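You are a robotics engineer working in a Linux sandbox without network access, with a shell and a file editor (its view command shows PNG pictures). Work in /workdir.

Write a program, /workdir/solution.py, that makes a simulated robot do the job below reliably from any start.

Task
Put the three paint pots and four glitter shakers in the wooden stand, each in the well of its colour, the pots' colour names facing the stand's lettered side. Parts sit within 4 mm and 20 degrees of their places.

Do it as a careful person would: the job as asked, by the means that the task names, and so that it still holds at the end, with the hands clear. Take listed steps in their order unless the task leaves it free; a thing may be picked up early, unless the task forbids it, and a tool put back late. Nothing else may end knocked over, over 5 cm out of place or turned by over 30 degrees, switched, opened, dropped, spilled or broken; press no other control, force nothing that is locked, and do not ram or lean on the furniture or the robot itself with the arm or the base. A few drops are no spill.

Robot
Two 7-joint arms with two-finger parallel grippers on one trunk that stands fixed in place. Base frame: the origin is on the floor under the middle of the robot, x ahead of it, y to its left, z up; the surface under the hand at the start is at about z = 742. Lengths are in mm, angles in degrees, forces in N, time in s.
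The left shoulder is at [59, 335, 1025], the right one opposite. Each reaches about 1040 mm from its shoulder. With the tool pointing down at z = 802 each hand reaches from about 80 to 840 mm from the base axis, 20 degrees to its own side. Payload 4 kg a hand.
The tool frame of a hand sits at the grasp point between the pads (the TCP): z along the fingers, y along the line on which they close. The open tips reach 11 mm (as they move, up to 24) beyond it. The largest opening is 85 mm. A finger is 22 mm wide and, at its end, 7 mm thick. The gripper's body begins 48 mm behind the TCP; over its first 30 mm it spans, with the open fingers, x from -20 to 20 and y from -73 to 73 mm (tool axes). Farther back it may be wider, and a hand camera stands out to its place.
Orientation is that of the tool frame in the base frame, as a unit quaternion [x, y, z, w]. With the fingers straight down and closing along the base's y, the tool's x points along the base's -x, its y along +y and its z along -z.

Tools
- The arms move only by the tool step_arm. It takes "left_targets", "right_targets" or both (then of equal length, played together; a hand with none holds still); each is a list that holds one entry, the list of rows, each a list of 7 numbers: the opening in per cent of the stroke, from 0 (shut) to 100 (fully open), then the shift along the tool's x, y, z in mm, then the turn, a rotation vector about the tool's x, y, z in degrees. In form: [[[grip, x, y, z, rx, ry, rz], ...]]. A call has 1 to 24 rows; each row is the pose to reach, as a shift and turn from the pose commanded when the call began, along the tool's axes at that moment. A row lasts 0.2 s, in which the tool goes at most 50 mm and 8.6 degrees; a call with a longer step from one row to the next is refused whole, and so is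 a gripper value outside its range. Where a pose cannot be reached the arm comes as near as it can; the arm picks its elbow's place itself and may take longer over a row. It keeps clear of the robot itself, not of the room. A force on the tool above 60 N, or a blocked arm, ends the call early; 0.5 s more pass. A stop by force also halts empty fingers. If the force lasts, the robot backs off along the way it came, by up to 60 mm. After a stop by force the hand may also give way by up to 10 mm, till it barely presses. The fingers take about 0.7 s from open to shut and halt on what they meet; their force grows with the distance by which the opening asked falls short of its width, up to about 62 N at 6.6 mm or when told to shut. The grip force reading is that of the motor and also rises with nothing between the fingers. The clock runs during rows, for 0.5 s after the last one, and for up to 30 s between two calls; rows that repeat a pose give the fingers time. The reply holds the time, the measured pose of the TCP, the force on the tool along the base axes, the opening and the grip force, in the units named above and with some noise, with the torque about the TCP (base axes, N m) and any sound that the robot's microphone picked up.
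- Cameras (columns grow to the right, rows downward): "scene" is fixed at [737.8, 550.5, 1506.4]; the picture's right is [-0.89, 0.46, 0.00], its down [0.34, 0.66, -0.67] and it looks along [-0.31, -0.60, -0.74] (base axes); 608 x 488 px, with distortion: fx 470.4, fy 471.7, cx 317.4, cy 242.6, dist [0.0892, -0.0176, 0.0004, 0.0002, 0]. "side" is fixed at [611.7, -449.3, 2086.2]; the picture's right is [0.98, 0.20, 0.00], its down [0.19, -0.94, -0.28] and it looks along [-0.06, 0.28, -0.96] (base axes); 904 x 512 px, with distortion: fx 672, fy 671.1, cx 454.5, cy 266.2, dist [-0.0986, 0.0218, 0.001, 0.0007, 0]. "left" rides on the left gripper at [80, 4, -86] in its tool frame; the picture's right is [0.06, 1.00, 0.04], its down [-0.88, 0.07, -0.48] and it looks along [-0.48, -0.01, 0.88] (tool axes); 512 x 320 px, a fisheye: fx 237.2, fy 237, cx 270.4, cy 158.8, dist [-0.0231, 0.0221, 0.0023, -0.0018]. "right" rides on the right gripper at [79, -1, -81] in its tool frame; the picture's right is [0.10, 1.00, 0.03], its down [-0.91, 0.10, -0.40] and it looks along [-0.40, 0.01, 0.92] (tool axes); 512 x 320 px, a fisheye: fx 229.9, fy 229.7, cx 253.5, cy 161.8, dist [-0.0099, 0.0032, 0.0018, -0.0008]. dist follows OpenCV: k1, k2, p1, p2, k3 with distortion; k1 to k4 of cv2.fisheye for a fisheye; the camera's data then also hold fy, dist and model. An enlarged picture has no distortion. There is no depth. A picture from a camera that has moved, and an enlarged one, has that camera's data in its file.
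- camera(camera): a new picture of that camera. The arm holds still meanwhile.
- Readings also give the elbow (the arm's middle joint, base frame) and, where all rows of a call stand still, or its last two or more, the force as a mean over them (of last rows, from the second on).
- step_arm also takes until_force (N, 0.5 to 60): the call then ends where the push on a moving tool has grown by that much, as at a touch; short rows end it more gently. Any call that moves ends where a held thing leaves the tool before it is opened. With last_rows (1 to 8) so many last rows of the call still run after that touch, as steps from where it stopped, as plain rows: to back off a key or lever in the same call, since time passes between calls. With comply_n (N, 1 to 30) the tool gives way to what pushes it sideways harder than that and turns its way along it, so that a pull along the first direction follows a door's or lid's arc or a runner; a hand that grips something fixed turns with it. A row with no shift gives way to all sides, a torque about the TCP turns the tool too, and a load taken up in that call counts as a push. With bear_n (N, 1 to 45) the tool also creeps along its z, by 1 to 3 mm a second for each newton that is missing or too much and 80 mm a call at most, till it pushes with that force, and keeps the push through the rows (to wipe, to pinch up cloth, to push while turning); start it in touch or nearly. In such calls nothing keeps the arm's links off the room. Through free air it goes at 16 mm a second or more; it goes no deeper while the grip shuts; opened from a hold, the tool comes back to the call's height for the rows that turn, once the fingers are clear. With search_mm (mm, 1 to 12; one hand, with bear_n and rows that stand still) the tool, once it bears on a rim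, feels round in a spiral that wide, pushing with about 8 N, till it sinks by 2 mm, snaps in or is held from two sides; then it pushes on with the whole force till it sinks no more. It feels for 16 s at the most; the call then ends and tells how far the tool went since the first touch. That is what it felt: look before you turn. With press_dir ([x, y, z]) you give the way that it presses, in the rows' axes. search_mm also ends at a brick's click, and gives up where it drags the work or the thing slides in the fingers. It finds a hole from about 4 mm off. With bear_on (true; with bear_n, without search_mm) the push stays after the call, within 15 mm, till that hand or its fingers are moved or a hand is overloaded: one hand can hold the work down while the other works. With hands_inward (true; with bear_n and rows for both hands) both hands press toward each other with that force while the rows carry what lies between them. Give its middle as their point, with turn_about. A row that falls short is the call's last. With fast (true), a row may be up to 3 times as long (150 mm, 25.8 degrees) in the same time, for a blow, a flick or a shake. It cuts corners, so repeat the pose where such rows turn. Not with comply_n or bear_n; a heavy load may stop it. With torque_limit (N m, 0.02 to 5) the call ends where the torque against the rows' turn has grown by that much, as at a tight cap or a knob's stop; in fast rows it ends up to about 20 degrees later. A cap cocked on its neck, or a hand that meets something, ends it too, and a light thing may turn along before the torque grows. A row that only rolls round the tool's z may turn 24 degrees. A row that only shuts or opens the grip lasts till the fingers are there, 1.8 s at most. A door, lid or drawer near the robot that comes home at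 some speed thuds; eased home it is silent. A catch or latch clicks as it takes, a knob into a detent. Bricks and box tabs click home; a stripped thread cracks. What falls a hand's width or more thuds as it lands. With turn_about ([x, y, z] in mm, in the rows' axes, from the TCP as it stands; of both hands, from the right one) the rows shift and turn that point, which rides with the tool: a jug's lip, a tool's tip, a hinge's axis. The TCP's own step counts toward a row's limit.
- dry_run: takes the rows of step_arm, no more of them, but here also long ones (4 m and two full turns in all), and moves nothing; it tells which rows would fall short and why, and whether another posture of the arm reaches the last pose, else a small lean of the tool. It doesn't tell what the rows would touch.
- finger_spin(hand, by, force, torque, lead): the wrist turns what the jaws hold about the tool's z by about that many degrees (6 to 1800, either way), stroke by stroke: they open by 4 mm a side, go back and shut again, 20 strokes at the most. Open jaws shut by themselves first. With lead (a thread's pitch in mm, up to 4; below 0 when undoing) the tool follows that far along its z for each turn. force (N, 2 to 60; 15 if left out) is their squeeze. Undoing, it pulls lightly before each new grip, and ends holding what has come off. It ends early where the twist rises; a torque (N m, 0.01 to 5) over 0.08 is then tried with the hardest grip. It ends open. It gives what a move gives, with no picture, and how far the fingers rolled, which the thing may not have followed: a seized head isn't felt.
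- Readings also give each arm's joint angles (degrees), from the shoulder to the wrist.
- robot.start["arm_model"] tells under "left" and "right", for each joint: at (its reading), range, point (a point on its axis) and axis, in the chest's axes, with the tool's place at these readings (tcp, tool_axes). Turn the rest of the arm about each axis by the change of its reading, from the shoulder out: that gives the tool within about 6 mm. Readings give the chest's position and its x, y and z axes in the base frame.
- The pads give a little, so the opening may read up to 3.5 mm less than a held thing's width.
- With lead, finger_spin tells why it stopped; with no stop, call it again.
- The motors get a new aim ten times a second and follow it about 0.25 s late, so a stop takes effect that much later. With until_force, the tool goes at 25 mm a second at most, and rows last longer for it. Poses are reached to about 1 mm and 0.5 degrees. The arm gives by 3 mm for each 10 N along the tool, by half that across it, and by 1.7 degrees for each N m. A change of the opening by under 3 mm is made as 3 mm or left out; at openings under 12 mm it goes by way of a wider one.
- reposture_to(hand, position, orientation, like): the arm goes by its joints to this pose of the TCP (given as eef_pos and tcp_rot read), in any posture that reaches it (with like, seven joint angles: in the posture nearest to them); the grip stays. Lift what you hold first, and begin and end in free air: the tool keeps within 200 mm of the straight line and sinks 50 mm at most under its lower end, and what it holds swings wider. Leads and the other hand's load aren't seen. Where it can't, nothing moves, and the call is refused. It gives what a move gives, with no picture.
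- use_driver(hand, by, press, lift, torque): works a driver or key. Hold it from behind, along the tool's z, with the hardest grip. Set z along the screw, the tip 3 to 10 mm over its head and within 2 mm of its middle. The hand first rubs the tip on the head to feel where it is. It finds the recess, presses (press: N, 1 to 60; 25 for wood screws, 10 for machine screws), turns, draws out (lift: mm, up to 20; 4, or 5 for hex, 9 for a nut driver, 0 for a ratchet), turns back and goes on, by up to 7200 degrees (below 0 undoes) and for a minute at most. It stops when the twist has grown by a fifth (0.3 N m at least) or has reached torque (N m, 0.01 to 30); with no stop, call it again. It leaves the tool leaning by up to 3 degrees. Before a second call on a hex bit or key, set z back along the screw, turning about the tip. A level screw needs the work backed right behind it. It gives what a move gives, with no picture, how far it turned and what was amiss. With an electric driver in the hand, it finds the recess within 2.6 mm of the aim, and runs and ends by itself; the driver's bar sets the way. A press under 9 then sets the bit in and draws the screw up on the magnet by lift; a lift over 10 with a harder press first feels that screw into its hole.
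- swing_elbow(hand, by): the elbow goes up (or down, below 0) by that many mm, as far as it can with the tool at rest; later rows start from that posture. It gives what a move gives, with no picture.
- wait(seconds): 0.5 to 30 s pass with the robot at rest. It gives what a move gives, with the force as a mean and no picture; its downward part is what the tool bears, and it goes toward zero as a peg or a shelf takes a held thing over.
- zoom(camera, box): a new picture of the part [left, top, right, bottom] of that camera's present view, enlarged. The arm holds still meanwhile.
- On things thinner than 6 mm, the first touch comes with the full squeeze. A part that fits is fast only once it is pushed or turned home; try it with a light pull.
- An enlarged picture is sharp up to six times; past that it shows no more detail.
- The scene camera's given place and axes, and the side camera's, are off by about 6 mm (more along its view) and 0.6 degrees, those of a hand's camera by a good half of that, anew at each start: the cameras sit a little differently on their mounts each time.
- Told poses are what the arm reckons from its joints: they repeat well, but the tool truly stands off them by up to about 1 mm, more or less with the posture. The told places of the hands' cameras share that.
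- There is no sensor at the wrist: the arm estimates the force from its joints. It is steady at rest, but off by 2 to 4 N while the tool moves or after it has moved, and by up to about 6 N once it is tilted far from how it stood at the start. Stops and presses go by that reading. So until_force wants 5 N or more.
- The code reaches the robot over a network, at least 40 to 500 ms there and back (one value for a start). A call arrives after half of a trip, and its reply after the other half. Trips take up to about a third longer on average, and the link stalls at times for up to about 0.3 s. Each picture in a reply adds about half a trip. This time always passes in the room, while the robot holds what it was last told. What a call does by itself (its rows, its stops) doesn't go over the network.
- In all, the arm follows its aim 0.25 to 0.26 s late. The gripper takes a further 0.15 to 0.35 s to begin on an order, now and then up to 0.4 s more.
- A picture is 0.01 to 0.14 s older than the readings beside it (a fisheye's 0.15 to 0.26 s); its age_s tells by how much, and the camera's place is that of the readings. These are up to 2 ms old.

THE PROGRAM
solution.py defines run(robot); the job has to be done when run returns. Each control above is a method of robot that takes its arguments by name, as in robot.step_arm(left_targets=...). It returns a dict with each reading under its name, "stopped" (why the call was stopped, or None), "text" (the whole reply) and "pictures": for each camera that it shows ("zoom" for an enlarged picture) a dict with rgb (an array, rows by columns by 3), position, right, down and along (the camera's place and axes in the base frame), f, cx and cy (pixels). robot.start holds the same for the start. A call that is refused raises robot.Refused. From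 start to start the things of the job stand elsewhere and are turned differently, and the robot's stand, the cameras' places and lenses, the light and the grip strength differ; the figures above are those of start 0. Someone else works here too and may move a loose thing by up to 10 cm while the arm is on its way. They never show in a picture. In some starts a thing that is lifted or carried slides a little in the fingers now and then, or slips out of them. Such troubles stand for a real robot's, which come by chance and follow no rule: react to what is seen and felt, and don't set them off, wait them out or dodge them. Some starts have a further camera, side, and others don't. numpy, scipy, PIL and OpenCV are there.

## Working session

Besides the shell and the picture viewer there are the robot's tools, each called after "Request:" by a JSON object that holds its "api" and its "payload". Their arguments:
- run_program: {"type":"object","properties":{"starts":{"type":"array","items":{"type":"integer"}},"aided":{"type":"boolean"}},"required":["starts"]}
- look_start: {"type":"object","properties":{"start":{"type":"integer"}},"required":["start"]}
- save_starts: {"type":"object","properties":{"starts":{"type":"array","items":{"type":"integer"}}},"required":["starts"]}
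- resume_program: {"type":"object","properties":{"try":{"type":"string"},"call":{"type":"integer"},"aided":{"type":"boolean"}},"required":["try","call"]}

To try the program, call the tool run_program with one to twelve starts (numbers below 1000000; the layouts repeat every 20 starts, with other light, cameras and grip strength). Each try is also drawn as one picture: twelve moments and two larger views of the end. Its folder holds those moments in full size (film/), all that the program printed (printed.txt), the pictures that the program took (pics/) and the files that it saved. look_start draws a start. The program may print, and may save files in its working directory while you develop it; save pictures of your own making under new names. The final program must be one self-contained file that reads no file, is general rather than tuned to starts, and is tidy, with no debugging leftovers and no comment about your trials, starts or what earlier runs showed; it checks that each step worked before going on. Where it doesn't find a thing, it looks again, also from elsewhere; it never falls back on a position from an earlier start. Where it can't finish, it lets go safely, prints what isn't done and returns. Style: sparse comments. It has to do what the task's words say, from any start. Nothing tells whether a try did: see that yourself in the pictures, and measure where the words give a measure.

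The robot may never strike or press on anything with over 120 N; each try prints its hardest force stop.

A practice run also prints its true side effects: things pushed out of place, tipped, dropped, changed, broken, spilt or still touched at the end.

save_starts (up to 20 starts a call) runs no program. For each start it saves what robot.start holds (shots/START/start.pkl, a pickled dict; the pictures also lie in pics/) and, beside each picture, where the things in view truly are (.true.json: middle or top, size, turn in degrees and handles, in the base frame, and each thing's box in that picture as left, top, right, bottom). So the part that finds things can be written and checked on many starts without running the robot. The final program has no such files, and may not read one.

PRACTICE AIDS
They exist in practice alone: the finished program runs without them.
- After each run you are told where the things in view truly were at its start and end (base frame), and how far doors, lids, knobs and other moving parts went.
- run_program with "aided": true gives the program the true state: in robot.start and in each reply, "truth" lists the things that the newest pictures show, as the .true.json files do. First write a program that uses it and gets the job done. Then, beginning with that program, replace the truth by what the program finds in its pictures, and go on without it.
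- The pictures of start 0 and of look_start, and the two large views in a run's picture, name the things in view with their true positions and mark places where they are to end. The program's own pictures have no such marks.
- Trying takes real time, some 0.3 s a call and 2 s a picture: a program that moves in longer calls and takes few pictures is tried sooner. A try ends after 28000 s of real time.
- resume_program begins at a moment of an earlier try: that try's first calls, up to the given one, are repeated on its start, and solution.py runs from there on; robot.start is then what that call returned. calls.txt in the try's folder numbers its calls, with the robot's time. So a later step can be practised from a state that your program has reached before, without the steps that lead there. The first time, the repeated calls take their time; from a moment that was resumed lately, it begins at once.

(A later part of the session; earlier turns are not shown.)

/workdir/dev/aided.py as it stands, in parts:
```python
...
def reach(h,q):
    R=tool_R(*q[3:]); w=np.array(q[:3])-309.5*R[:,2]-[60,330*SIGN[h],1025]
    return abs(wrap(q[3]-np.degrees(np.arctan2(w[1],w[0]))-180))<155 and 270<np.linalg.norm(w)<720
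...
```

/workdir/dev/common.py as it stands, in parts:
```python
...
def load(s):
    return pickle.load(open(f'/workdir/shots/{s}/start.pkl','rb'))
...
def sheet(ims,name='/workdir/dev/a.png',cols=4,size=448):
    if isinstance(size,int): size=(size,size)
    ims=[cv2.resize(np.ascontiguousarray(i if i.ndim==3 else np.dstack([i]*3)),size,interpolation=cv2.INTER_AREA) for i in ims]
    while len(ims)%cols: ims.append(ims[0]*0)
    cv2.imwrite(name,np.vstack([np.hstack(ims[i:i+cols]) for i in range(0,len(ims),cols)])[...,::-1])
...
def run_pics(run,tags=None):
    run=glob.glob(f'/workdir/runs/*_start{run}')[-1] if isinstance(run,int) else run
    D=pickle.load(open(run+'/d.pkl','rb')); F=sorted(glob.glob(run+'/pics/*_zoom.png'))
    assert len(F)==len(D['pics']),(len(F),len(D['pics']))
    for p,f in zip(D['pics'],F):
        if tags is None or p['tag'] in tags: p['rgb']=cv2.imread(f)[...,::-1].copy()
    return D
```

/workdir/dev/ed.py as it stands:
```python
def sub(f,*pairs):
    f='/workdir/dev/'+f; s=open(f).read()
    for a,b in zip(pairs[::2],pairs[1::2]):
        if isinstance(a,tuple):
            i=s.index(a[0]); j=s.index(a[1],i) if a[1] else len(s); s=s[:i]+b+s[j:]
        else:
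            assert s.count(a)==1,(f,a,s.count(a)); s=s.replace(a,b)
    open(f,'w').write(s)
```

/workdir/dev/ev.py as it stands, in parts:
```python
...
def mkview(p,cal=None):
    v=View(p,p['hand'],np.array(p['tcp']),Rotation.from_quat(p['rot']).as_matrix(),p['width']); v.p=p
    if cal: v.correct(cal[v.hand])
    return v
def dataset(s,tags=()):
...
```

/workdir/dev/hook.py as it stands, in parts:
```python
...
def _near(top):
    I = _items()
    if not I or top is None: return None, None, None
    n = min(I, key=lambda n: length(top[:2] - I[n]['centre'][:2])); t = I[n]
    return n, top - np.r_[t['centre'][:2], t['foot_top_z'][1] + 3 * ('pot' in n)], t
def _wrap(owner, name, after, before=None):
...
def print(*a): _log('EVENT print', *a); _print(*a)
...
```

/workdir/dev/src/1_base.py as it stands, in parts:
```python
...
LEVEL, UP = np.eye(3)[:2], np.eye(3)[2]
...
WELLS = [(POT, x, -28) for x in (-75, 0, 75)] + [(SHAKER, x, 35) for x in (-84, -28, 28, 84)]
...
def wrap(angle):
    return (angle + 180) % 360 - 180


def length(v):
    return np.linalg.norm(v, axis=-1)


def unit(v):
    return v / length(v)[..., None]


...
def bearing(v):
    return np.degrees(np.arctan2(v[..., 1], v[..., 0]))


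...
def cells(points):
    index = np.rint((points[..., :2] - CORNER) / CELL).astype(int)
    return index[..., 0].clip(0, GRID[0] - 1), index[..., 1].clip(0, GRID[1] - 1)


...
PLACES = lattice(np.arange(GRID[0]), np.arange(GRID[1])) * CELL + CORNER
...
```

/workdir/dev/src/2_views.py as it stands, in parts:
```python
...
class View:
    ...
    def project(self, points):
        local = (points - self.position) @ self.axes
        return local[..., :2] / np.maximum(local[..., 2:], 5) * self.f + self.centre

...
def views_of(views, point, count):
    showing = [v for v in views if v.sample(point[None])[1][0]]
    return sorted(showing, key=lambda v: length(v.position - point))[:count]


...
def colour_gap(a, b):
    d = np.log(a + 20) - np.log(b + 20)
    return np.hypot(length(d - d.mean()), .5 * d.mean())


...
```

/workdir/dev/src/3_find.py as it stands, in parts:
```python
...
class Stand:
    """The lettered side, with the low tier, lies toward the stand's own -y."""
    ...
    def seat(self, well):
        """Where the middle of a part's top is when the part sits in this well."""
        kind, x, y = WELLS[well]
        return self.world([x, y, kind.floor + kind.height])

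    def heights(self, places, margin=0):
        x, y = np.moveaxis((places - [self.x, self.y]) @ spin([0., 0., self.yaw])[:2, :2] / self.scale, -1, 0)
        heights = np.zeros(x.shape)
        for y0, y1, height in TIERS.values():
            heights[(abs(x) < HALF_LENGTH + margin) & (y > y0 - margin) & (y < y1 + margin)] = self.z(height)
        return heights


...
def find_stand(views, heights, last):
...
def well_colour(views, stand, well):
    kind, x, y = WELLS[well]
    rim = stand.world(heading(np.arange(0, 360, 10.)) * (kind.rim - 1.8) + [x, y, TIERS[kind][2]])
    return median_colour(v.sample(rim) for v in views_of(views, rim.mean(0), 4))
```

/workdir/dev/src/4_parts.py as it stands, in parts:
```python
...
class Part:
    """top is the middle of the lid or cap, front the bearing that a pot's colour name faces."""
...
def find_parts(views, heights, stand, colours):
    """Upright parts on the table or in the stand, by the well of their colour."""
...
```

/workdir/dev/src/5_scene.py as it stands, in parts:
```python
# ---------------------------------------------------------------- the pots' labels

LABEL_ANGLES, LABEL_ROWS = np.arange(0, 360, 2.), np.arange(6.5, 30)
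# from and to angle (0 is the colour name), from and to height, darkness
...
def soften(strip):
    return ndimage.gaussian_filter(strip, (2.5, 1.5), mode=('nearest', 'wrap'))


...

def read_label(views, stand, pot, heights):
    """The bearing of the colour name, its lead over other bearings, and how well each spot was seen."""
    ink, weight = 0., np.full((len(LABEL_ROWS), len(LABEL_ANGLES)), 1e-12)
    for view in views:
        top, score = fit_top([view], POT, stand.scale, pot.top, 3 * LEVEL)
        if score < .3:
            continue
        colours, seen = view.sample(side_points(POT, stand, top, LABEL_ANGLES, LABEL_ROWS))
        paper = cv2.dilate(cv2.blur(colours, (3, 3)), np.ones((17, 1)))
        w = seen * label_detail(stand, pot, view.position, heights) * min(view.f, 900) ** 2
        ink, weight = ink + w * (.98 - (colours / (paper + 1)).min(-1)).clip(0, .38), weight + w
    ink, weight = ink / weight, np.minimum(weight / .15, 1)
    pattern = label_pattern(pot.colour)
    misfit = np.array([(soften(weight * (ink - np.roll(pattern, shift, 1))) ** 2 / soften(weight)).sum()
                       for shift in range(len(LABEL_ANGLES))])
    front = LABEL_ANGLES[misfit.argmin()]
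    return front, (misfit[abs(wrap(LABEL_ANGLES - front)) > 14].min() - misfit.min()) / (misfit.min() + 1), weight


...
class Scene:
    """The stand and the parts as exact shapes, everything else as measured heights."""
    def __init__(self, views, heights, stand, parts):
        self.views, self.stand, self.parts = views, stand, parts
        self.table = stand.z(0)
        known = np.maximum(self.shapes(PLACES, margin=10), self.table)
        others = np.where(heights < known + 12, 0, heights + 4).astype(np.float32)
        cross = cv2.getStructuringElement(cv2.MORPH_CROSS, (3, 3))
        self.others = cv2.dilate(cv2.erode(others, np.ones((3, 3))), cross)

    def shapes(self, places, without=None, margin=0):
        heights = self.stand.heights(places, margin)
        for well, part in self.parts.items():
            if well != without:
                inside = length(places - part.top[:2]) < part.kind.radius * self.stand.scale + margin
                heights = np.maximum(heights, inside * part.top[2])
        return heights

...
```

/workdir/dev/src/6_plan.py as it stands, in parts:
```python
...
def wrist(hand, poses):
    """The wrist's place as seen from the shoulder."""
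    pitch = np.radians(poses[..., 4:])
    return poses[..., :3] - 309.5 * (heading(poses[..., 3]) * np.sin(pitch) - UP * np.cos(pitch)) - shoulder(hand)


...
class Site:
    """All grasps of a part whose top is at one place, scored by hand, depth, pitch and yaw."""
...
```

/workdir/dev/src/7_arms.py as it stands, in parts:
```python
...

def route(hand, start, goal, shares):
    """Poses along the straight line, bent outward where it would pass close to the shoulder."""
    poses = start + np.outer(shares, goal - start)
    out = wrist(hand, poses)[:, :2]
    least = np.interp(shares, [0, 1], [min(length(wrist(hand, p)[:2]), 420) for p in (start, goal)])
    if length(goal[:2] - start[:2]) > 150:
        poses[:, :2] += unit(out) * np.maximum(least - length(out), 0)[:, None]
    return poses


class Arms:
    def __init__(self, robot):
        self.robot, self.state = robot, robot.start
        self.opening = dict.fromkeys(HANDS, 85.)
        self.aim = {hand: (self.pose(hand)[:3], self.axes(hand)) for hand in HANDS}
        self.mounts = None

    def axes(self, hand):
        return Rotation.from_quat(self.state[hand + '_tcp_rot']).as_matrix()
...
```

```bash
cd /workdir; grep -l "EVENT moved" runs/*/log.txt; grep -h "EVENT moved" runs/*/log.txt | head; cat dev/common.py | head -70; cat dev/ev.py; grep -v "^    " runs/010_start112/log.txt | grep -v SPOT | cut -c1-210 | tail -22
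```

```text
import json,pickle,glob,numpy as np,cv2
def load(s):
    return pickle.load(open(f'/workdir/shots/{s}/start.pkl','rb'))
def truth(s):
    T={}
    for f in glob.glob(f'/workdir/shots/{s}/pics/*.true.json'):
        for t in json.load(open(f))['things']:
            T[(t['name'],tuple(t.get('centre',t.get('top',[0]))))]=t
    return list(T.values())
def sheet(ims,name='/workdir/dev/a.png',cols=4,size=448):
    if isinstance(size,int): size=(size,size)
    ims=[cv2.resize(np.ascontiguousarray(i if i.ndim==3 else np.dstack([i]*3)),size,interpolation=cv2.INTER_AREA) for i in ims]
    while len(ims)%cols: ims.append(ims[0]*0)
    cv2.imwrite(name,np.vstack([np.hstack(ims[i:i+cols]) for i in range(0,len(ims),cols)])[...,::-1])
def proj(c,P):
    X=(np.asarray(P,float)-c['position'])@np.array([c['right'],c['down'],c['along']]).T
    return X[...,:2]/X[...,2:]*c['f']+[c['cx'],c['cy']]
def samp(c,P):
    uv=proj(c,P).astype(np.float32); return cv2.remap(c['rgb'],uv[...,0],uv[...,1],cv2.INTER_LINEAR)
def run_pics(run,tags=None):
    run=glob.glob(f'/workdir/runs/*_start{run}')[-1] if isinstance(run,int) else run
    D=pickle.load(open(run+'/d.pkl','rb')); F=sorted(glob.glob(run+'/pics/*_zoom.png'))
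    assert len(F)==len(D['pics']),(len(F),len(D['pics']))
    for p,f in zip(D['pics'],F):
        if tags is None or p['tag'] in tags: p['rgb']=cv2.imread(f)[...,::-1].copy()
    return D
import sys,time,glob; sys.path.insert(0,'/workdir/dev')
from common import *
exec(''.join(open(f).read() for f in sorted(glob.glob('/workdir/dev/src/*.py'))))
import os
def mkview(p,cal=None):
    v=View(p,p['hand'],np.array(p['tcp']),Rotation.from_quat(p['rot']).as_matrix(),p['width']); v.p=p
    if cal: v.correct(cal[v.hand])
    return v
def dataset(s,tags=()):
    D=run_pics(s,['survey',*tags]); S=[p for p in D['pics'] if p['tag']=='survey'][:36]; V=[mkview(p) for p in S]
    f=f'/workdir/dev/cache_{s}.pkl'
    if os.path.exists(f): cal,H=pickle.load(open(f,'rb'))
    else:
        cal=calibrate(V)
        for v in V: v.correct(cal[v.hand])
        H=height_map([(V[i],V[i+2]) for i in range(36) if i%4<2]); pickle.dump((cal,H),open(f,'wb'))
    for v in V: v.correct(cal[v.hand])
    T={t['name']:t for p in S for t in p['truth'] or []}
    return D,V,cal,H,T
OLD=(100,102,121,103,124,105,106,127,108,109,110)
np.set_printoptions(suppress=True,linewidth=200,precision=2)
DBG=[]
def scene_of(s,tags=()):
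    D,V,cal,H,T=dataset(s,tags); st=Stand(**pickle.load(open(f'/workdir/dev/stand_{s}.pkl','rb'))); PP=pickle.load(open(f'/workdir/dev/parts_{s}.pkl','rb'))
    sc=Scene(V,H,st,{i:Part(WELLS[i][0],top,col,(T[n]['yaw']-90)%360) for n,(i,top,col) in PP.items()}); sc.names={i:n for n,(i,_,_) in PP.items()}
    return D,cal,T,sc
  STAND 246 [982.1 -51.2   4.4 114.  729.3  47.2] 0.20 [373.1  70.8  90.4 -12.7]
EVENT print Looking again: the stand was not found
  STAND 282 [ 608.4 -122.1  273.5   92.8  742.3   92.4] 0.37 [-0.6 -0.1 -0.5  0.3]
  PART 0 [578.7 -53.5 752.5] [178.4  87.7  76.7] 0.20 pot of red paint [-0.3  0.5 -0.5]
  PART 1 [ 466.6 -117.8  745.1] [201.8 198.2 204.6] 0.07 pot of white paint [-0.4 -0.8  0.1]
  PART 2 [ 587.  -193.8  752.5] [130.6 114.  136.7] 0.10 pot of purple paint [-0.  -0.8 -0.5]
  PART 3 [636.6 -41.9 792.2] [163.5 116.7 122.4] 0.08 pink glitter shaker [-0.4  0.1  0.2]
  PART 4 [639.3 -94.6 792.2] [141.8 123.   79.3] 0.14 gold glitter shaker [ 0.3 -0.6  0.2]
  PART 5 [ 641.9 -146.3  792.2] [ 90.  117.9 117.4] 0.10 teal glitter shaker [-0.1 -0.3  0.2]
  PART 6 [ 645.3 -198.8  792.2] [87.8 77.8 69.9] 0.09 black glitter shaker [ 0.3 -0.8  0.2]
  LABEL 0 0.00 0.00 0.00 need -176.53 err 178.00
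  LABEL 1 180.00 0.82 0.18 need 3.47 err -2.00
  LABEL 0 0.00 0.00 0.00 need -176.53 err 174.00
  LABEL 1 184.00 0.98 0.18 need -0.53 err -2.00
  LABEL 16 266.00 0.02 0.25 need -82.53 err 2.00
  LABEL 17 266.00 0.45 0.52 need -82.53 err 2.00
  LABEL 18 264.00 1.74 0.75 need -80.53 err 0.00
  STAND 322 [ 608.5 -122.2  273.5   92.8  742.3   92.4] 0.36 [-0.5 -0.2 -0.5  0.3]
  STAND 322 [972.9 -36.9   4.  100.3 722.7  80.1] 0.18 [363.9  85.1  90.  -19.3]
EVENT print Looking again: the stand was not found
EVENT print Not done: the pot for well 2 from the left of its row.
END 948.40 979.81 [(0, 'pot of red paint'), (1, 'pot of white paint'), (2, 'pot of purple paint'), (3, 'pink glitter shaker'), (4, 'gold glitter shaker'), (5, 'teal glitter shaker'), (6, 'black glitter shaker')
```

```bash
cd /workdir/dev; cat > t1.py <<'E'
from common import *
D=run_pics(119,['find_front'])
P=[p for p in D['pics'] if p['tag']=='find_front']
print([(i,p['name'],round(p['t']),p['rgb'].shape) for i,p in enumerate(P)])
sheet([p['rgb'] for p in P[-8:]],cols=4,size=400)
E
python3 t1.py | cut -c1-300
```

```text
[(0, None, 106, (512, 512, 3)), (1, 'pot of red paint', 152, (512, 512, 3)), (2, 'pot of red paint', 164, (512, 512, 3)), (3, 'pot of purple paint', 218, (512, 512, 3)), (4, 'pot of purple paint', 222, (512, 512, 3)), (5, 'pot of purple paint', 304, (512, 512, 3)), (6, 'pot of purple paint', 318, (5
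```

View /workdir/dev/a.png

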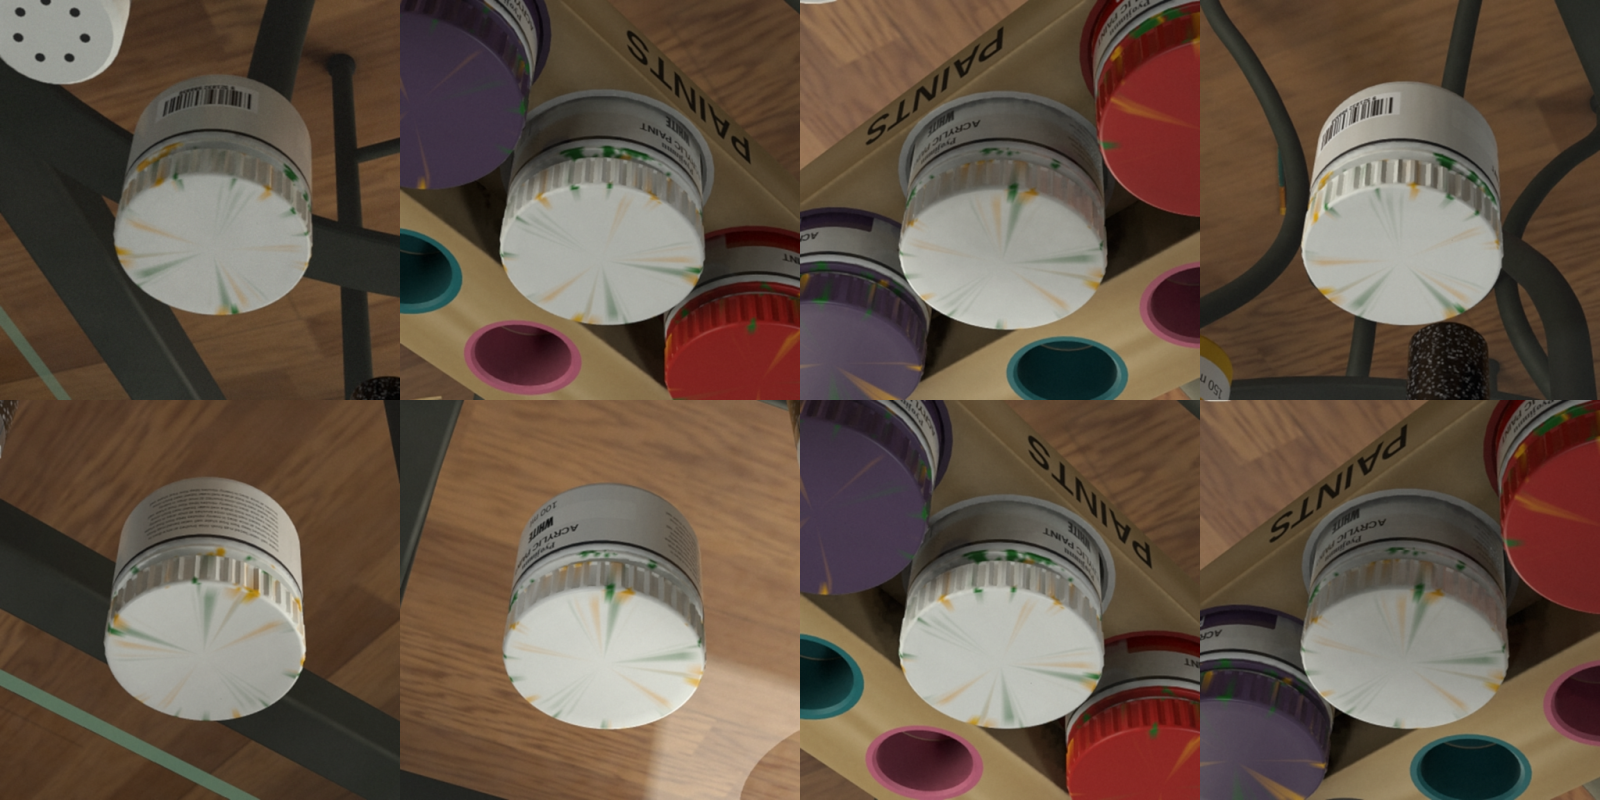

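```bash
cd /workdir/dev; cat > t2.py <<'E'
from ev import *
D,V,cal,H,T=dataset(112)
t=time.time(); st=find_stand(V,H,None); col=[well_colour(V,st,w) for w in range(7)]; P=find_parts(V,H,st,col); print(time.time()-t)
sc=Scene(V,H,st,P)
pickle.dump((vars(st),{w:(p.top,p.colour) for w,p in P.items()}),open('sc_112.pkl','wb'))
t=time.time(); s=Site(sc,1,P[1].top); print(time.time()-t, s.room.max(), s.scores.max())
c=cells(P[1].top); sl=np.s_[c[0]-70:c[0]+70,c[1]-70:c[1]+70]
def show(h): return cv2.applyColorMap(np.uint8(((h[sl]-sc.table)/160*255).clip(0,255))[::-1,::-1].copy(),cv2.COLORMAP_JET)[...,::-1]
vs=views_of(V,P[1].top,4)
sheet([show(H),show(sc.heights()),vs[0].rgb,vs[2].rgb],cols=4,size=400)
for n,t in T.items():
    if length(np.array(t['centre'][:2])-P[1].top[:2])<160: print(n,t['centre'],t['size'])
E
python3 t2.py
```

```text
14.09581732749939
0.30112719535827637 0.5 -inf
paint stand [609.0, -122.0, 719.0] [212.0, 117.0, 46.0]
pot of white paint [467.0, -117.0, 719.0] [56.0, 56.0, 46.0]
gold glitter shaker [439.0, -60.0, 732.0] [30.0, 30.0, 72.0]
teal glitter shaker [464.0, -203.0, 732.0] [30.0, 30.0, 72.0]
```

View /workdir/dev/a.png

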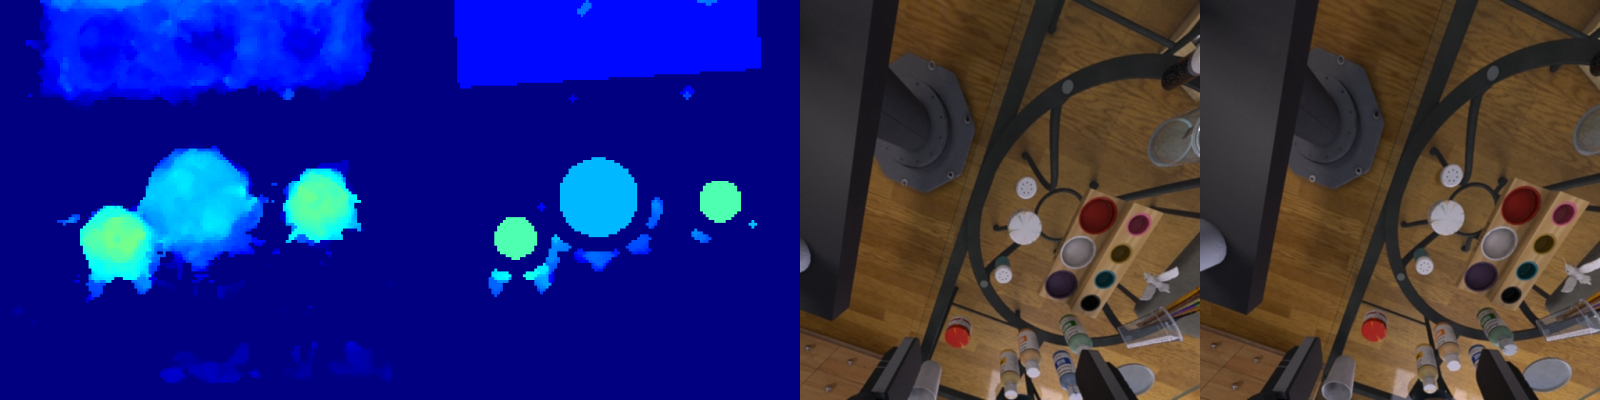

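```bash
cd /workdir/dev; cat > t3.py <<'E'
from ev import *
ims=[]
for s in (112,113,114,115,116,117,118,119):
    D,V,cal,H,T=dataset(s)
    f=f'sc_{s}.pkl'
    if not os.path.exists(f):
        st=find_stand(V,H,None); col=[well_colour(V,st,w) for w in range(7)]; P=find_parts(V,H,st,col)
        pickle.dump((vars(st),{w:(p.top,p.colour) for w,p in P.items()}),open(f,'wb'))
    st,P=pickle.load(open(f,'rb')); st=Stand(**st); P={w:Part(WELLS[w][0],*p) for w,p in P.items()}
    sc=Scene(V,H,st,P)
    lab,n=ndimage.label(sc.others)
    far=sc.others>sc.shapes(PLACES,margin=28)+16
    keep=np.isin(lab,lab[far])
    im=cv2.applyColorMap(np.uint8(((sc.heights()-sc.table)/160*255).clip(0,255)),cv2.COLORMAP_JET)[...,::-1].copy()
    im[(lab>0)&~keep]=(255,255,255)
    ims.append(im[100:400,60:660][::-1,::-1])
sheet(ims,cols=2,size=(800,400))
E
python3 t3.py
```

```text
(no output)
```

View /workdir/dev/a.png

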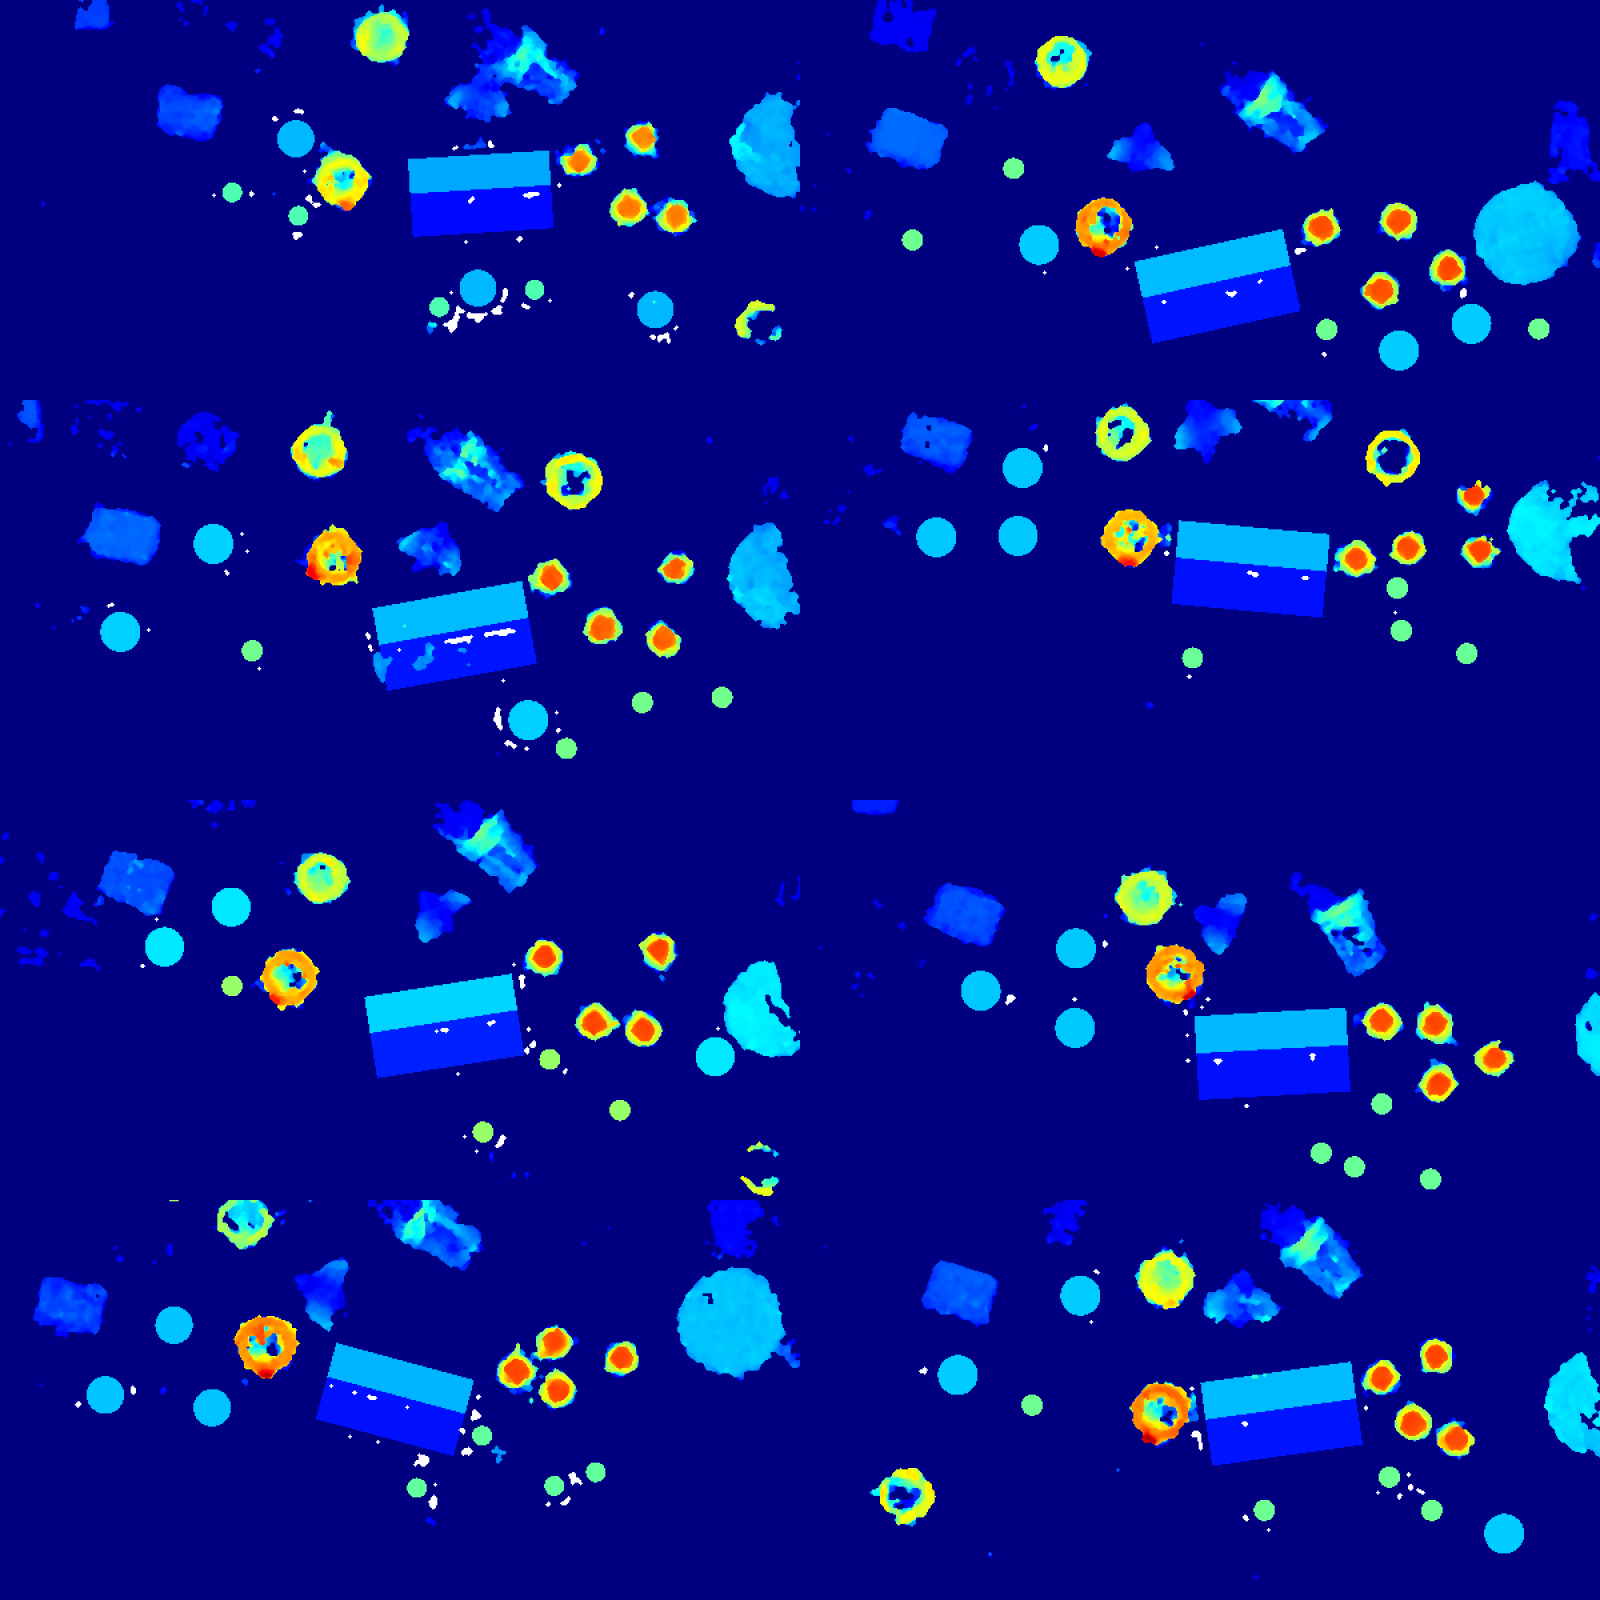

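```bash
cd /workdir/dev; cat >> ev.py <<'E'
def scene2(s,tags=()):
    D,V,cal,H,T=dataset(s,tags); f=f'/workdir/dev/sc_{s}.pkl'
    if not os.path.exists(f):
        st=find_stand(V,H,None); col=[well_colour(V,st,w) for w in range(7)]; P=find_parts(V,H,st,col)
        pickle.dump((vars(st),{w:(p.top,p.colour) for w,p in P.items()}),open(f,'wb'))
    st,P=pickle.load(open(f,'rb'))
    return D,cal,T,Scene(V,H,Stand(**st),{w:Part(WELLS[w][0],*p) for w,p in P.items()})
E
python3 - <<'E'
from ed import sub
sub('src/5_scene.py',
"""        self.others = cv2.dilate(cv2.erode(others, np.ones((3, 3))), cross)
""",
"""        others = cv2.dilate(cv2.erode(others, np.ones((3, 3))), cross)
        # stereo smears a shape into its surroundings: a real thing reaches beyond that fringe
        blobs, fringe = ndimage.label(others)[0], self.shapes(PLACES, margin=28)
        self.others = others * np.isin(blobs, blobs[others > (fringe > 0) * (np.maximum(fringe, stand.top) + 16)])
""")
sub('src/7_arms.py',
('def route(','class Arms'),
'''def route(hand, start, goal, shares):
    """Poses along the straight line, bent where the wrist would pass close to the shoulder or out of reach."""
    poses = start + np.outer(shares, goal - start)
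    w, ends = wrist(hand, poses), wrist(hand, np.array([start, goal]))
    least = np.interp(shares, [0, 1], np.minimum(length(ends[:, :2]), 420))
    most = np.sqrt(np.interp(shares, [0, 1], np.maximum(length(ends), 700)) ** 2 - w[:, 2] ** 2)
    poses[:, :2] += unit(w[:, :2]) * np.clip(length(w[:, :2]), least, most)[:, None] - w[:, :2]
    return poses


''')
E
cat > t4.py <<'E'
from ev import *
for s in (112,113,114,115,116,117,118,119):
    D,cal,T,sc=scene2(s); st=sc.stand
    col=[well_colour(sc.views,st,w) for w in range(7)]
    mg=[]
    for W in ((0,1,2),(3,4,5,6)):
        c=sorted(sum(colour_gap(sc.parts[a].colour,col[b]) for a,b in zip(W,p)) for p in itertools.permutations(W)); mg+=c[:2]
    def r(S): return round(float(np.where(np.isfinite(S.scores),S.room,0).max()),1)
    a=[r(Site(sc,w,sc.parts[w].top)) for w in range(7)]
    for w in range(3): sc.parts[w].top=st.seat(w)
    b=[r(Site(sc,w,st.seat(w))) for w in range(3)]
    for w in range(7): sc.parts[w].top=st.seat(w)
    c=[r(Site(sc,w,st.seat(w))) for w in range(7)]
    print(s,round(st.scale,2),round(st.stretch,2),'start',a,'pots in',b,'all in',c,np.array(mg))
E
python3 t4.py
```

```text
112 0.93 0.93 start [27.7, 29.5, 29.5, 29.5, 21.1, 29.5, 29.5] pots in [3.5, 3.5, 3.5] all in [3.5, 3.1, 3.1, 29.1, 29.1, 29.1, 29.1] [0.34 0.64 0.54 0.81]
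113 1.0 0.99 start [29.5, 29.5, 29.5, 29.5, 29.5, 29.5, 29.5] pots in [4.9, 4.5, 4.5] all in [4.7, 3.9, 3.9, 29.5, 29.5, 29.5, 29.5] [0.22 0.51 0.32 0.66]
114 1.0 1.0 start [29.5, 29.5, 29.5, 29.5, 29.5, 29.5, 29.5] pots in [4.5, 4.5, 4.5] all in [4.5, 4.5, 3.9, 29.5, 29.5, 29.5, 29.5] [0.26 0.58 0.31 0.66]
115 1.0 0.98 start [29.5, 29.5, 29.5, 29.5, 29.5, 29.5, 16.7] pots in [4.7, 4.7, 4.7] all in [4.7, 4.5, 4.5, 28.9, 28.7, 29.5, 29.5] [0.27 0.61 0.36 0.64]
116 0.98 1.07 start [28.1, 29.5, 29.5, 29.5, 29.5, 29.5, 29.5] pots in [4.5, 4.5, 4.5] all in [4.5, 3.9, 4.5, 29.5, 29.5, 29.5, 29.5] [0.31 0.62 0.43 0.81]
117 1.0 0.98 start [29.5, 29.5, 29.5, 29.5, 29.5, 29.5, 29.5] pots in [4.5, 4.5, 4.5] all in [4.5, 4.5, 4.5, 25.9, 29.5, 29.5, 29.5] [0.26 0.57 0.37 0.72]
118 0.94 0.97 start [29.5, 29.5, 29.5, 29.5, 29.5, 29.5, 29.5] pots in [3.5, 3.5, 3.5] all in [3.5, 3.1, 3.5, 29.5, 29.5, 29.5, 29.5] [0.29 0.62 0.39 0.66]
119 1.0 0.99 start [29.5, 29.5, 29.5, 29.5, 29.5, 29.5, 29.5] pots in [4.5, 4.5, 4.9] all in [3.9, 3.9, 4.5, 29.5, 29.5, 29.5, 29.5] [0.25 0.61 0.38 0.61]
```

```bash
cd /workdir/dev; python3 - <<'E'
from ed import sub
sub('src/5_scene.py',
'''    """The bearing of the colour name, its lead over other bearings, and how well each spot was seen."""''',
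'''    """The colour name's bearing (an expected one is favoured), its lead over others, and how well each spot showed."""''',
("    misfit = np.array([(soften","\n\n# ------"),
'''    misfit = 1 + np.array([(soften(weight * (ink - np.roll(pattern, shift, 1))) ** 2 / soften(weight)).sum()
                           for shift in range(len(LABEL_ANGLES))])
    if pot.front is not None:
        misfit *= 1 + .8 * np.minimum(abs(wrap(LABEL_ANGLES - pot.front)) / 45, 1) ** 3
    front = LABEL_ANGLES[misfit.argmin()]
    return front, misfit[abs(wrap(LABEL_ANGLES - front)) > 14].min() / misfit.min() - 1, weight
''')
E
cat > t5.py <<'E'
from ev import *
for s in (103,111,112,113,114,115,116,117,118,119):
    if s==103 and not os.path.exists('sc_103.pkl'): os.remove('cache_103.pkl')
    D,cal,T,sc=scene2(s,['find_front']); st=sc.stand; out=[]
    for p in D['pics']:
        if p['tag']!='find_front': continue
        v=mkview(p,cal); tr={t['name']:t for t in p['truth'] or [] if t['name'].startswith('pot of')}
        for w in range(3):
            seat=st.seat(w)
            if length(v.project(seat-25*UP)-v.centre)>60: continue
            n=[n for n in tr if length(seat[:2]-tr[n]['centre'][:2])<5]
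            if not n: continue
            pot=sc.parts[w]; pot.top=seat; true=tr[n[0]]['yaw']-90; r=[]
            for off in (None,0,-20,20,130):
                pot.front=None if off is None else true+off
                f,l,_=read_label([v],st,pot,sc.heights()); r.append('%d/%.2f'%(wrap(f-true),l))
            print(s,n[0][7:10],int(wrap(bearing(v.position-seat)-true)),*r)
E
python3 t5.py
```

```text
115 red 3 -1/1.51 -1/1.59 -1/2.26 1/1.88 -1/1.51
115 pur 3 -1/1.11 -1/1.18 -1/1.74 1/1.29 -1/1.11
115 red 1 1/2.33 1/2.48 -1/2.56 1/2.14 1/2.33
115 pur 1 -1/1.52 -1/1.60 -1/2.27 1/1.75 -1/1.52
115 red -28 -1/2.21 -1/2.34 -1/2.02 1/2.66 -1/2.21
115 pur -29 1/1.57 1/1.65 -1/1.68 1/2.21 1/1.57
115 red -28 -1/2.25 -1/2.39 -1/2.07 1/2.71 -1/2.25
115 pur -28 -1/1.92 -1/2.05 -1/1.76 1/2.25 -1/1.92
115 red -29 1/2.12 1/2.21 -1/2.25 1/2.81 1/2.12
115 pur -29 -1/1.86 -1/1.98 -1/1.70 1/2.22 -1/1.86
115 red 33 1/1.39 1/1.49 1/1.90 1/1.25 1/1.39
115 pur 3 -1/1.29 -1/1.35 -1/1.97 1/1.49 -1/1.29
115 whi -29 0/0.61 0/0.84 -2/0.91 0/0.66 120/0.03
```

```bash
cd /workdir/dev; cat > t6.py <<'E'
from ev import *
D,cal,T,sc=scene2(119,['find_front']); st=sc.stand
for p in D['pics']:
    if p['tag']!='find_front': continue
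    v=mkview(p,cal); print(v.centre,[v.project(st.seat(w)-25*UP).round() for w in range(3)],[t['name'] for t in p['truth'] or []][:4])
E
python3 t6.py | head -5; ls -d ../runs/*_start11[2-9]
```

```text
[181.3 148.2] [array([389., 977.]), array([294., 911.]), array([186., 836.])] ['paint stand', 'pot of red paint', 'pot of white paint', 'pot of purple paint']
[183.3 118.9] [array([262., 256.]), array([ 55., 385.]), array([-113.,  489.])] ['paint stand', 'pot of red paint', 'pot of white paint', 'pot of purple paint']
[270.4 194.7] [array([-17., 927.]), array([ 13., 993.]), array([  39., 1050.])] ['paint stand', 'pot of red paint', 'pot of white paint', 'pot of purple paint']
[270.7 172.5] [array([923., 191.]), array([586., 221.]), array([274., 248.])] ['paint stand', 'pot of red paint', 'pot of white paint', 'pot of purple paint']
[270.7 189.2] [array([ -979., -1607.]), array([-1688., -1814.]), array([-2454., -2038.])] ['paint stand', 'pot of red paint', 'pot of white paint', 'pot of purple paint']
../runs/010_start112
../runs/010_start113
../runs/010_start114
../runs/010_start115
../runs/010_start116
../runs/010_start117
../runs/010_start118
../runs/010_start119
```

```bash
cd /workdir/dev; sed -i 's/-v.centre)>60/-256)>70/; s/for s in (103,111,112,113,114,115,116/for s in (103,111,112,113,114,116/' t5.py; python3 t5.py
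```

```text
112 red -27 -6/0.21 -6/0.32 -8/0.21 -2/0.48 -6/0.21
112 pur -31 -2/0.55 -2/0.63 -4/0.58 -2/1.10 -2/0.55
112 red -27 -4/0.21 -4/0.30 -6/0.22 -2/0.55 -4/0.21
112 pur -30 -2/0.48 -2/0.56 -2/0.41 -2/1.01 -2/0.48
113 red 16 0/0.84 0/0.91 0/1.43 0/0.72 0/0.84
113 pur -38 0/1.66 0/1.76 0/1.49 0/2.07 0/1.66
113 whi -26 0/0.94 0/1.06 0/0.86 0/0.86 0/0.13
114 pur -43 -1/1.12 -1/1.21 -3/1.16 -1/1.83 -1/1.12
114 red 16 3/0.72 3/0.83 1/1.18 3/0.65 3/0.72
114 pur -13 -1/1.54 -1/1.65 -1/1.39 -1/2.39 -1/1.54
114 whi 13 -2/0.46 -2/0.80 -2/0.94 0/0.74 144/0.06
114 whi -46 0/0.31 0/0.47 -2/0.74 0/0.33 138/0.05
116 red -41 0/1.24 0/1.32 -2/1.30 0/1.95 0/1.24
116 pur -15 0/1.01 0/1.08 -2/1.01 0/1.65 0/1.01
116 whi 11 -1/0.14 -1/0.45 -1/0.56 1/0.38 145/0.09
116 whi -44 1/0.36 1/0.42 -1/0.68 1/0.28 141/0.08
117 red 0 -1/2.01 -1/2.10 -1/2.90 1/2.32 -1/2.01
117 pur -25 -1/1.31 -1/1.41 -1/1.18 -1/1.61 -1/1.31
117 whi -14 -1/0.75 -1/1.05 -1/1.24 1/1.01 125/0.02
118 red 18 4/0.50 4/0.60 2/0.94 4/0.45 4/0.50
118 red -41 0/1.51 0/1.60 0/1.34 0/2.07 0/1.51
118 pur -41 0/1.07 0/1.14 -2/1.11 0/1.63 0/1.07
118 whi 12 -2/0.43 -2/0.88 -2/0.95 0/0.82 142/0.10
118 whi -47 2/0.06 2/0.27 0/0.44 4/0.17 146/0.11
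118 whi 15 -1/0.52 -1/0.84 -1/0.91 1/0.78 141/0.08
119 red -51 -1/1.53 -1/1.64 -1/1.39 -1/1.99 -1/1.53
119 pur -12 0/0.86 0/0.93 -2/0.90 0/1.45 0/0.86
119 red -51 -1/0.94 -1/1.02 -1/0.83 -1/1.59 -1/0.94
119 pur 47 0/0.75 0/0.82 0/1.31 2/0.73 0/0.75
119 whi 45 82/0.19 -4/0.16 -8/0.03 0/0.18 148/0.02
119 whi -44 0/0.34 0/0.39 -2/0.63 2/0.31 140/0.10
119 whi 47 84/0.21 -6/0.12 -34/0.04 0/0.13 98/0.05
119 whi -42 0/0.40 0/0.45 -2/0.63 0/0.31 140/0.08
```

```bash
cd /workdir/dev; cat > t7.py <<'E'
from ev import *
src=open('src/5_scene.py').read()
a=src.index('def read_label'); b=src.index('# ------',a); base=src[a:b]
V={'base':base,
 'close':base.replace("paper = cv2.dilate(cv2.blur(colours, (3, 3)), np.ones((17, 1)))","paper = cv2.dilate(cv2.blur(colours, (3, 3)), np.ones((17, 1)))\n        paper = np.minimum(paper, ndimage.grey_closing(cv2.blur(colours, (3, 3)), (1, 35, 1), mode='wrap'))"),
 'only':base.replace("paper = cv2.dilate(cv2.blur(colours, (3, 3)), np.ones((17, 1)))","paper = ndimage.grey_closing(cv2.blur(colours, (3, 3)), (1, 35, 1), mode='wrap')"),
 'vclose':base.replace("paper = cv2.dilate(cv2.blur(colours, (3, 3)), np.ones((17, 1)))","paper = cv2.morphologyEx(cv2.blur(colours, (3, 3)), cv2.MORPH_CLOSE, np.ones((15, 1)))")}
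F={}
for k,s in V.items():
    g=dict(globals()); exec(s,g); F[k]=g['read_label']
for s in (112,113,114,115,116,117,118,119):
    D,cal,T,sc=scene2(s,['find_front']); st=sc.stand
    w=[w for w in range(3) if sc.parts[w].colour.min()>165][0]; pot=sc.parts[w]
    def show(tag,vs,true):
        r=[]
        for k,f in F.items():
            fr,l,_=f(vs,st,pot,sc.heights()); r.append('%4d/%.2f'%(wrap(fr-true),l))
        print(s,tag,*r)
    sv=views_of(sc.views,pot.top,16); top0=pot.top; show('survey',sv,T['pot of white paint']['yaw']-90); acc=[]
    for p in D['pics']:
        if p['tag']!='find_front': continue
        v=mkview(p,cal); t=[t for t in p['truth'] or [] if t['name']=='pot of white paint']
        if not t: continue
        t=t[0]; top=np.r_[t['centre'][:2],t['foot_top_z'][1]+3.]
        if length(v.project(top-25*UP)-256)>70: continue
        if length(top-top0)<4: acc.append(v); continue
        if acc: pot.top=top0; show('table%d'%len(acc),sv+acc[:3],T['pot of white paint']['yaw']-90); acc=[]
        if length(top-st.seat(w))<5: pot.top=st.seat(w); show('seated',[v],t['yaw']-90)
E
python3 t7.py
```

```text
112 survey  116/0.09  138/0.06  138/0.08  114/0.12
113 survey    0/1.23    0/1.18    0/0.96    0/1.07
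113 seated    0/0.94    0/0.71    2/0.04    0/1.48
114 survey  -11/0.02  -27/0.08  -27/0.09  -25/0.05
114 table4   -1/1.69   -1/1.24   -1/1.18   -1/1.62
114 seated   -2/0.46    0/0.04   54/0.22   -2/0.70
114 seated    0/0.32 -106/0.09  -88/0.35   -2/0.52
115 survey   -5/0.39   -5/0.24   -5/0.13   -5/0.13
115 table6   -1/1.25   -1/1.00   -1/0.58   -1/0.86
115 seated    0/0.61   -2/0.56    0/0.11    0/0.68
116 survey   -1/0.52   -3/0.28   -3/0.33   -1/0.33
116 table1   -1/1.52   -3/1.34   -3/1.26   -1/1.40
116 seated   -1/0.14  149/0.11   53/0.21   -1/0.76
116 seated    1/0.36  -89/0.02  -87/0.22   -1/0.84
117 survey   -1/1.16   -1/0.76   -1/0.74   -1/0.86
117 table1   -1/1.72   -3/1.07   -3/0.78   -3/1.26
117 seated   -1/0.75   -1/0.48    1/0.16   -1/0.66
118 survey   -2/0.15   -2/0.03   -2/0.58  112/0.04
118 table2    0/1.41    0/1.14    0/1.76    0/0.98
118 seated   -2/0.43  148/0.05   56/0.01    0/0.88
118 seated    2/0.06    2/0.11 -104/0.03   -2/0.63
118 seated   -1/0.52    1/0.10   57/0.03   -1/1.23
119 survey    2/0.29    0/0.22   -2/0.25 -156/0.03
119 table2    2/0.57    2/0.36    0/0.31    2/0.22
119 seated   82/0.19   88/0.27   86/0.38    0/0.36
119 seated    0/0.34    2/0.05  -88/0.27    0/0.79
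119 seated   84/0.20   88/0.42   88/0.36    0/0.57
119 seated    0/0.40    0/0.05  -84/0.22    0/0.56
```

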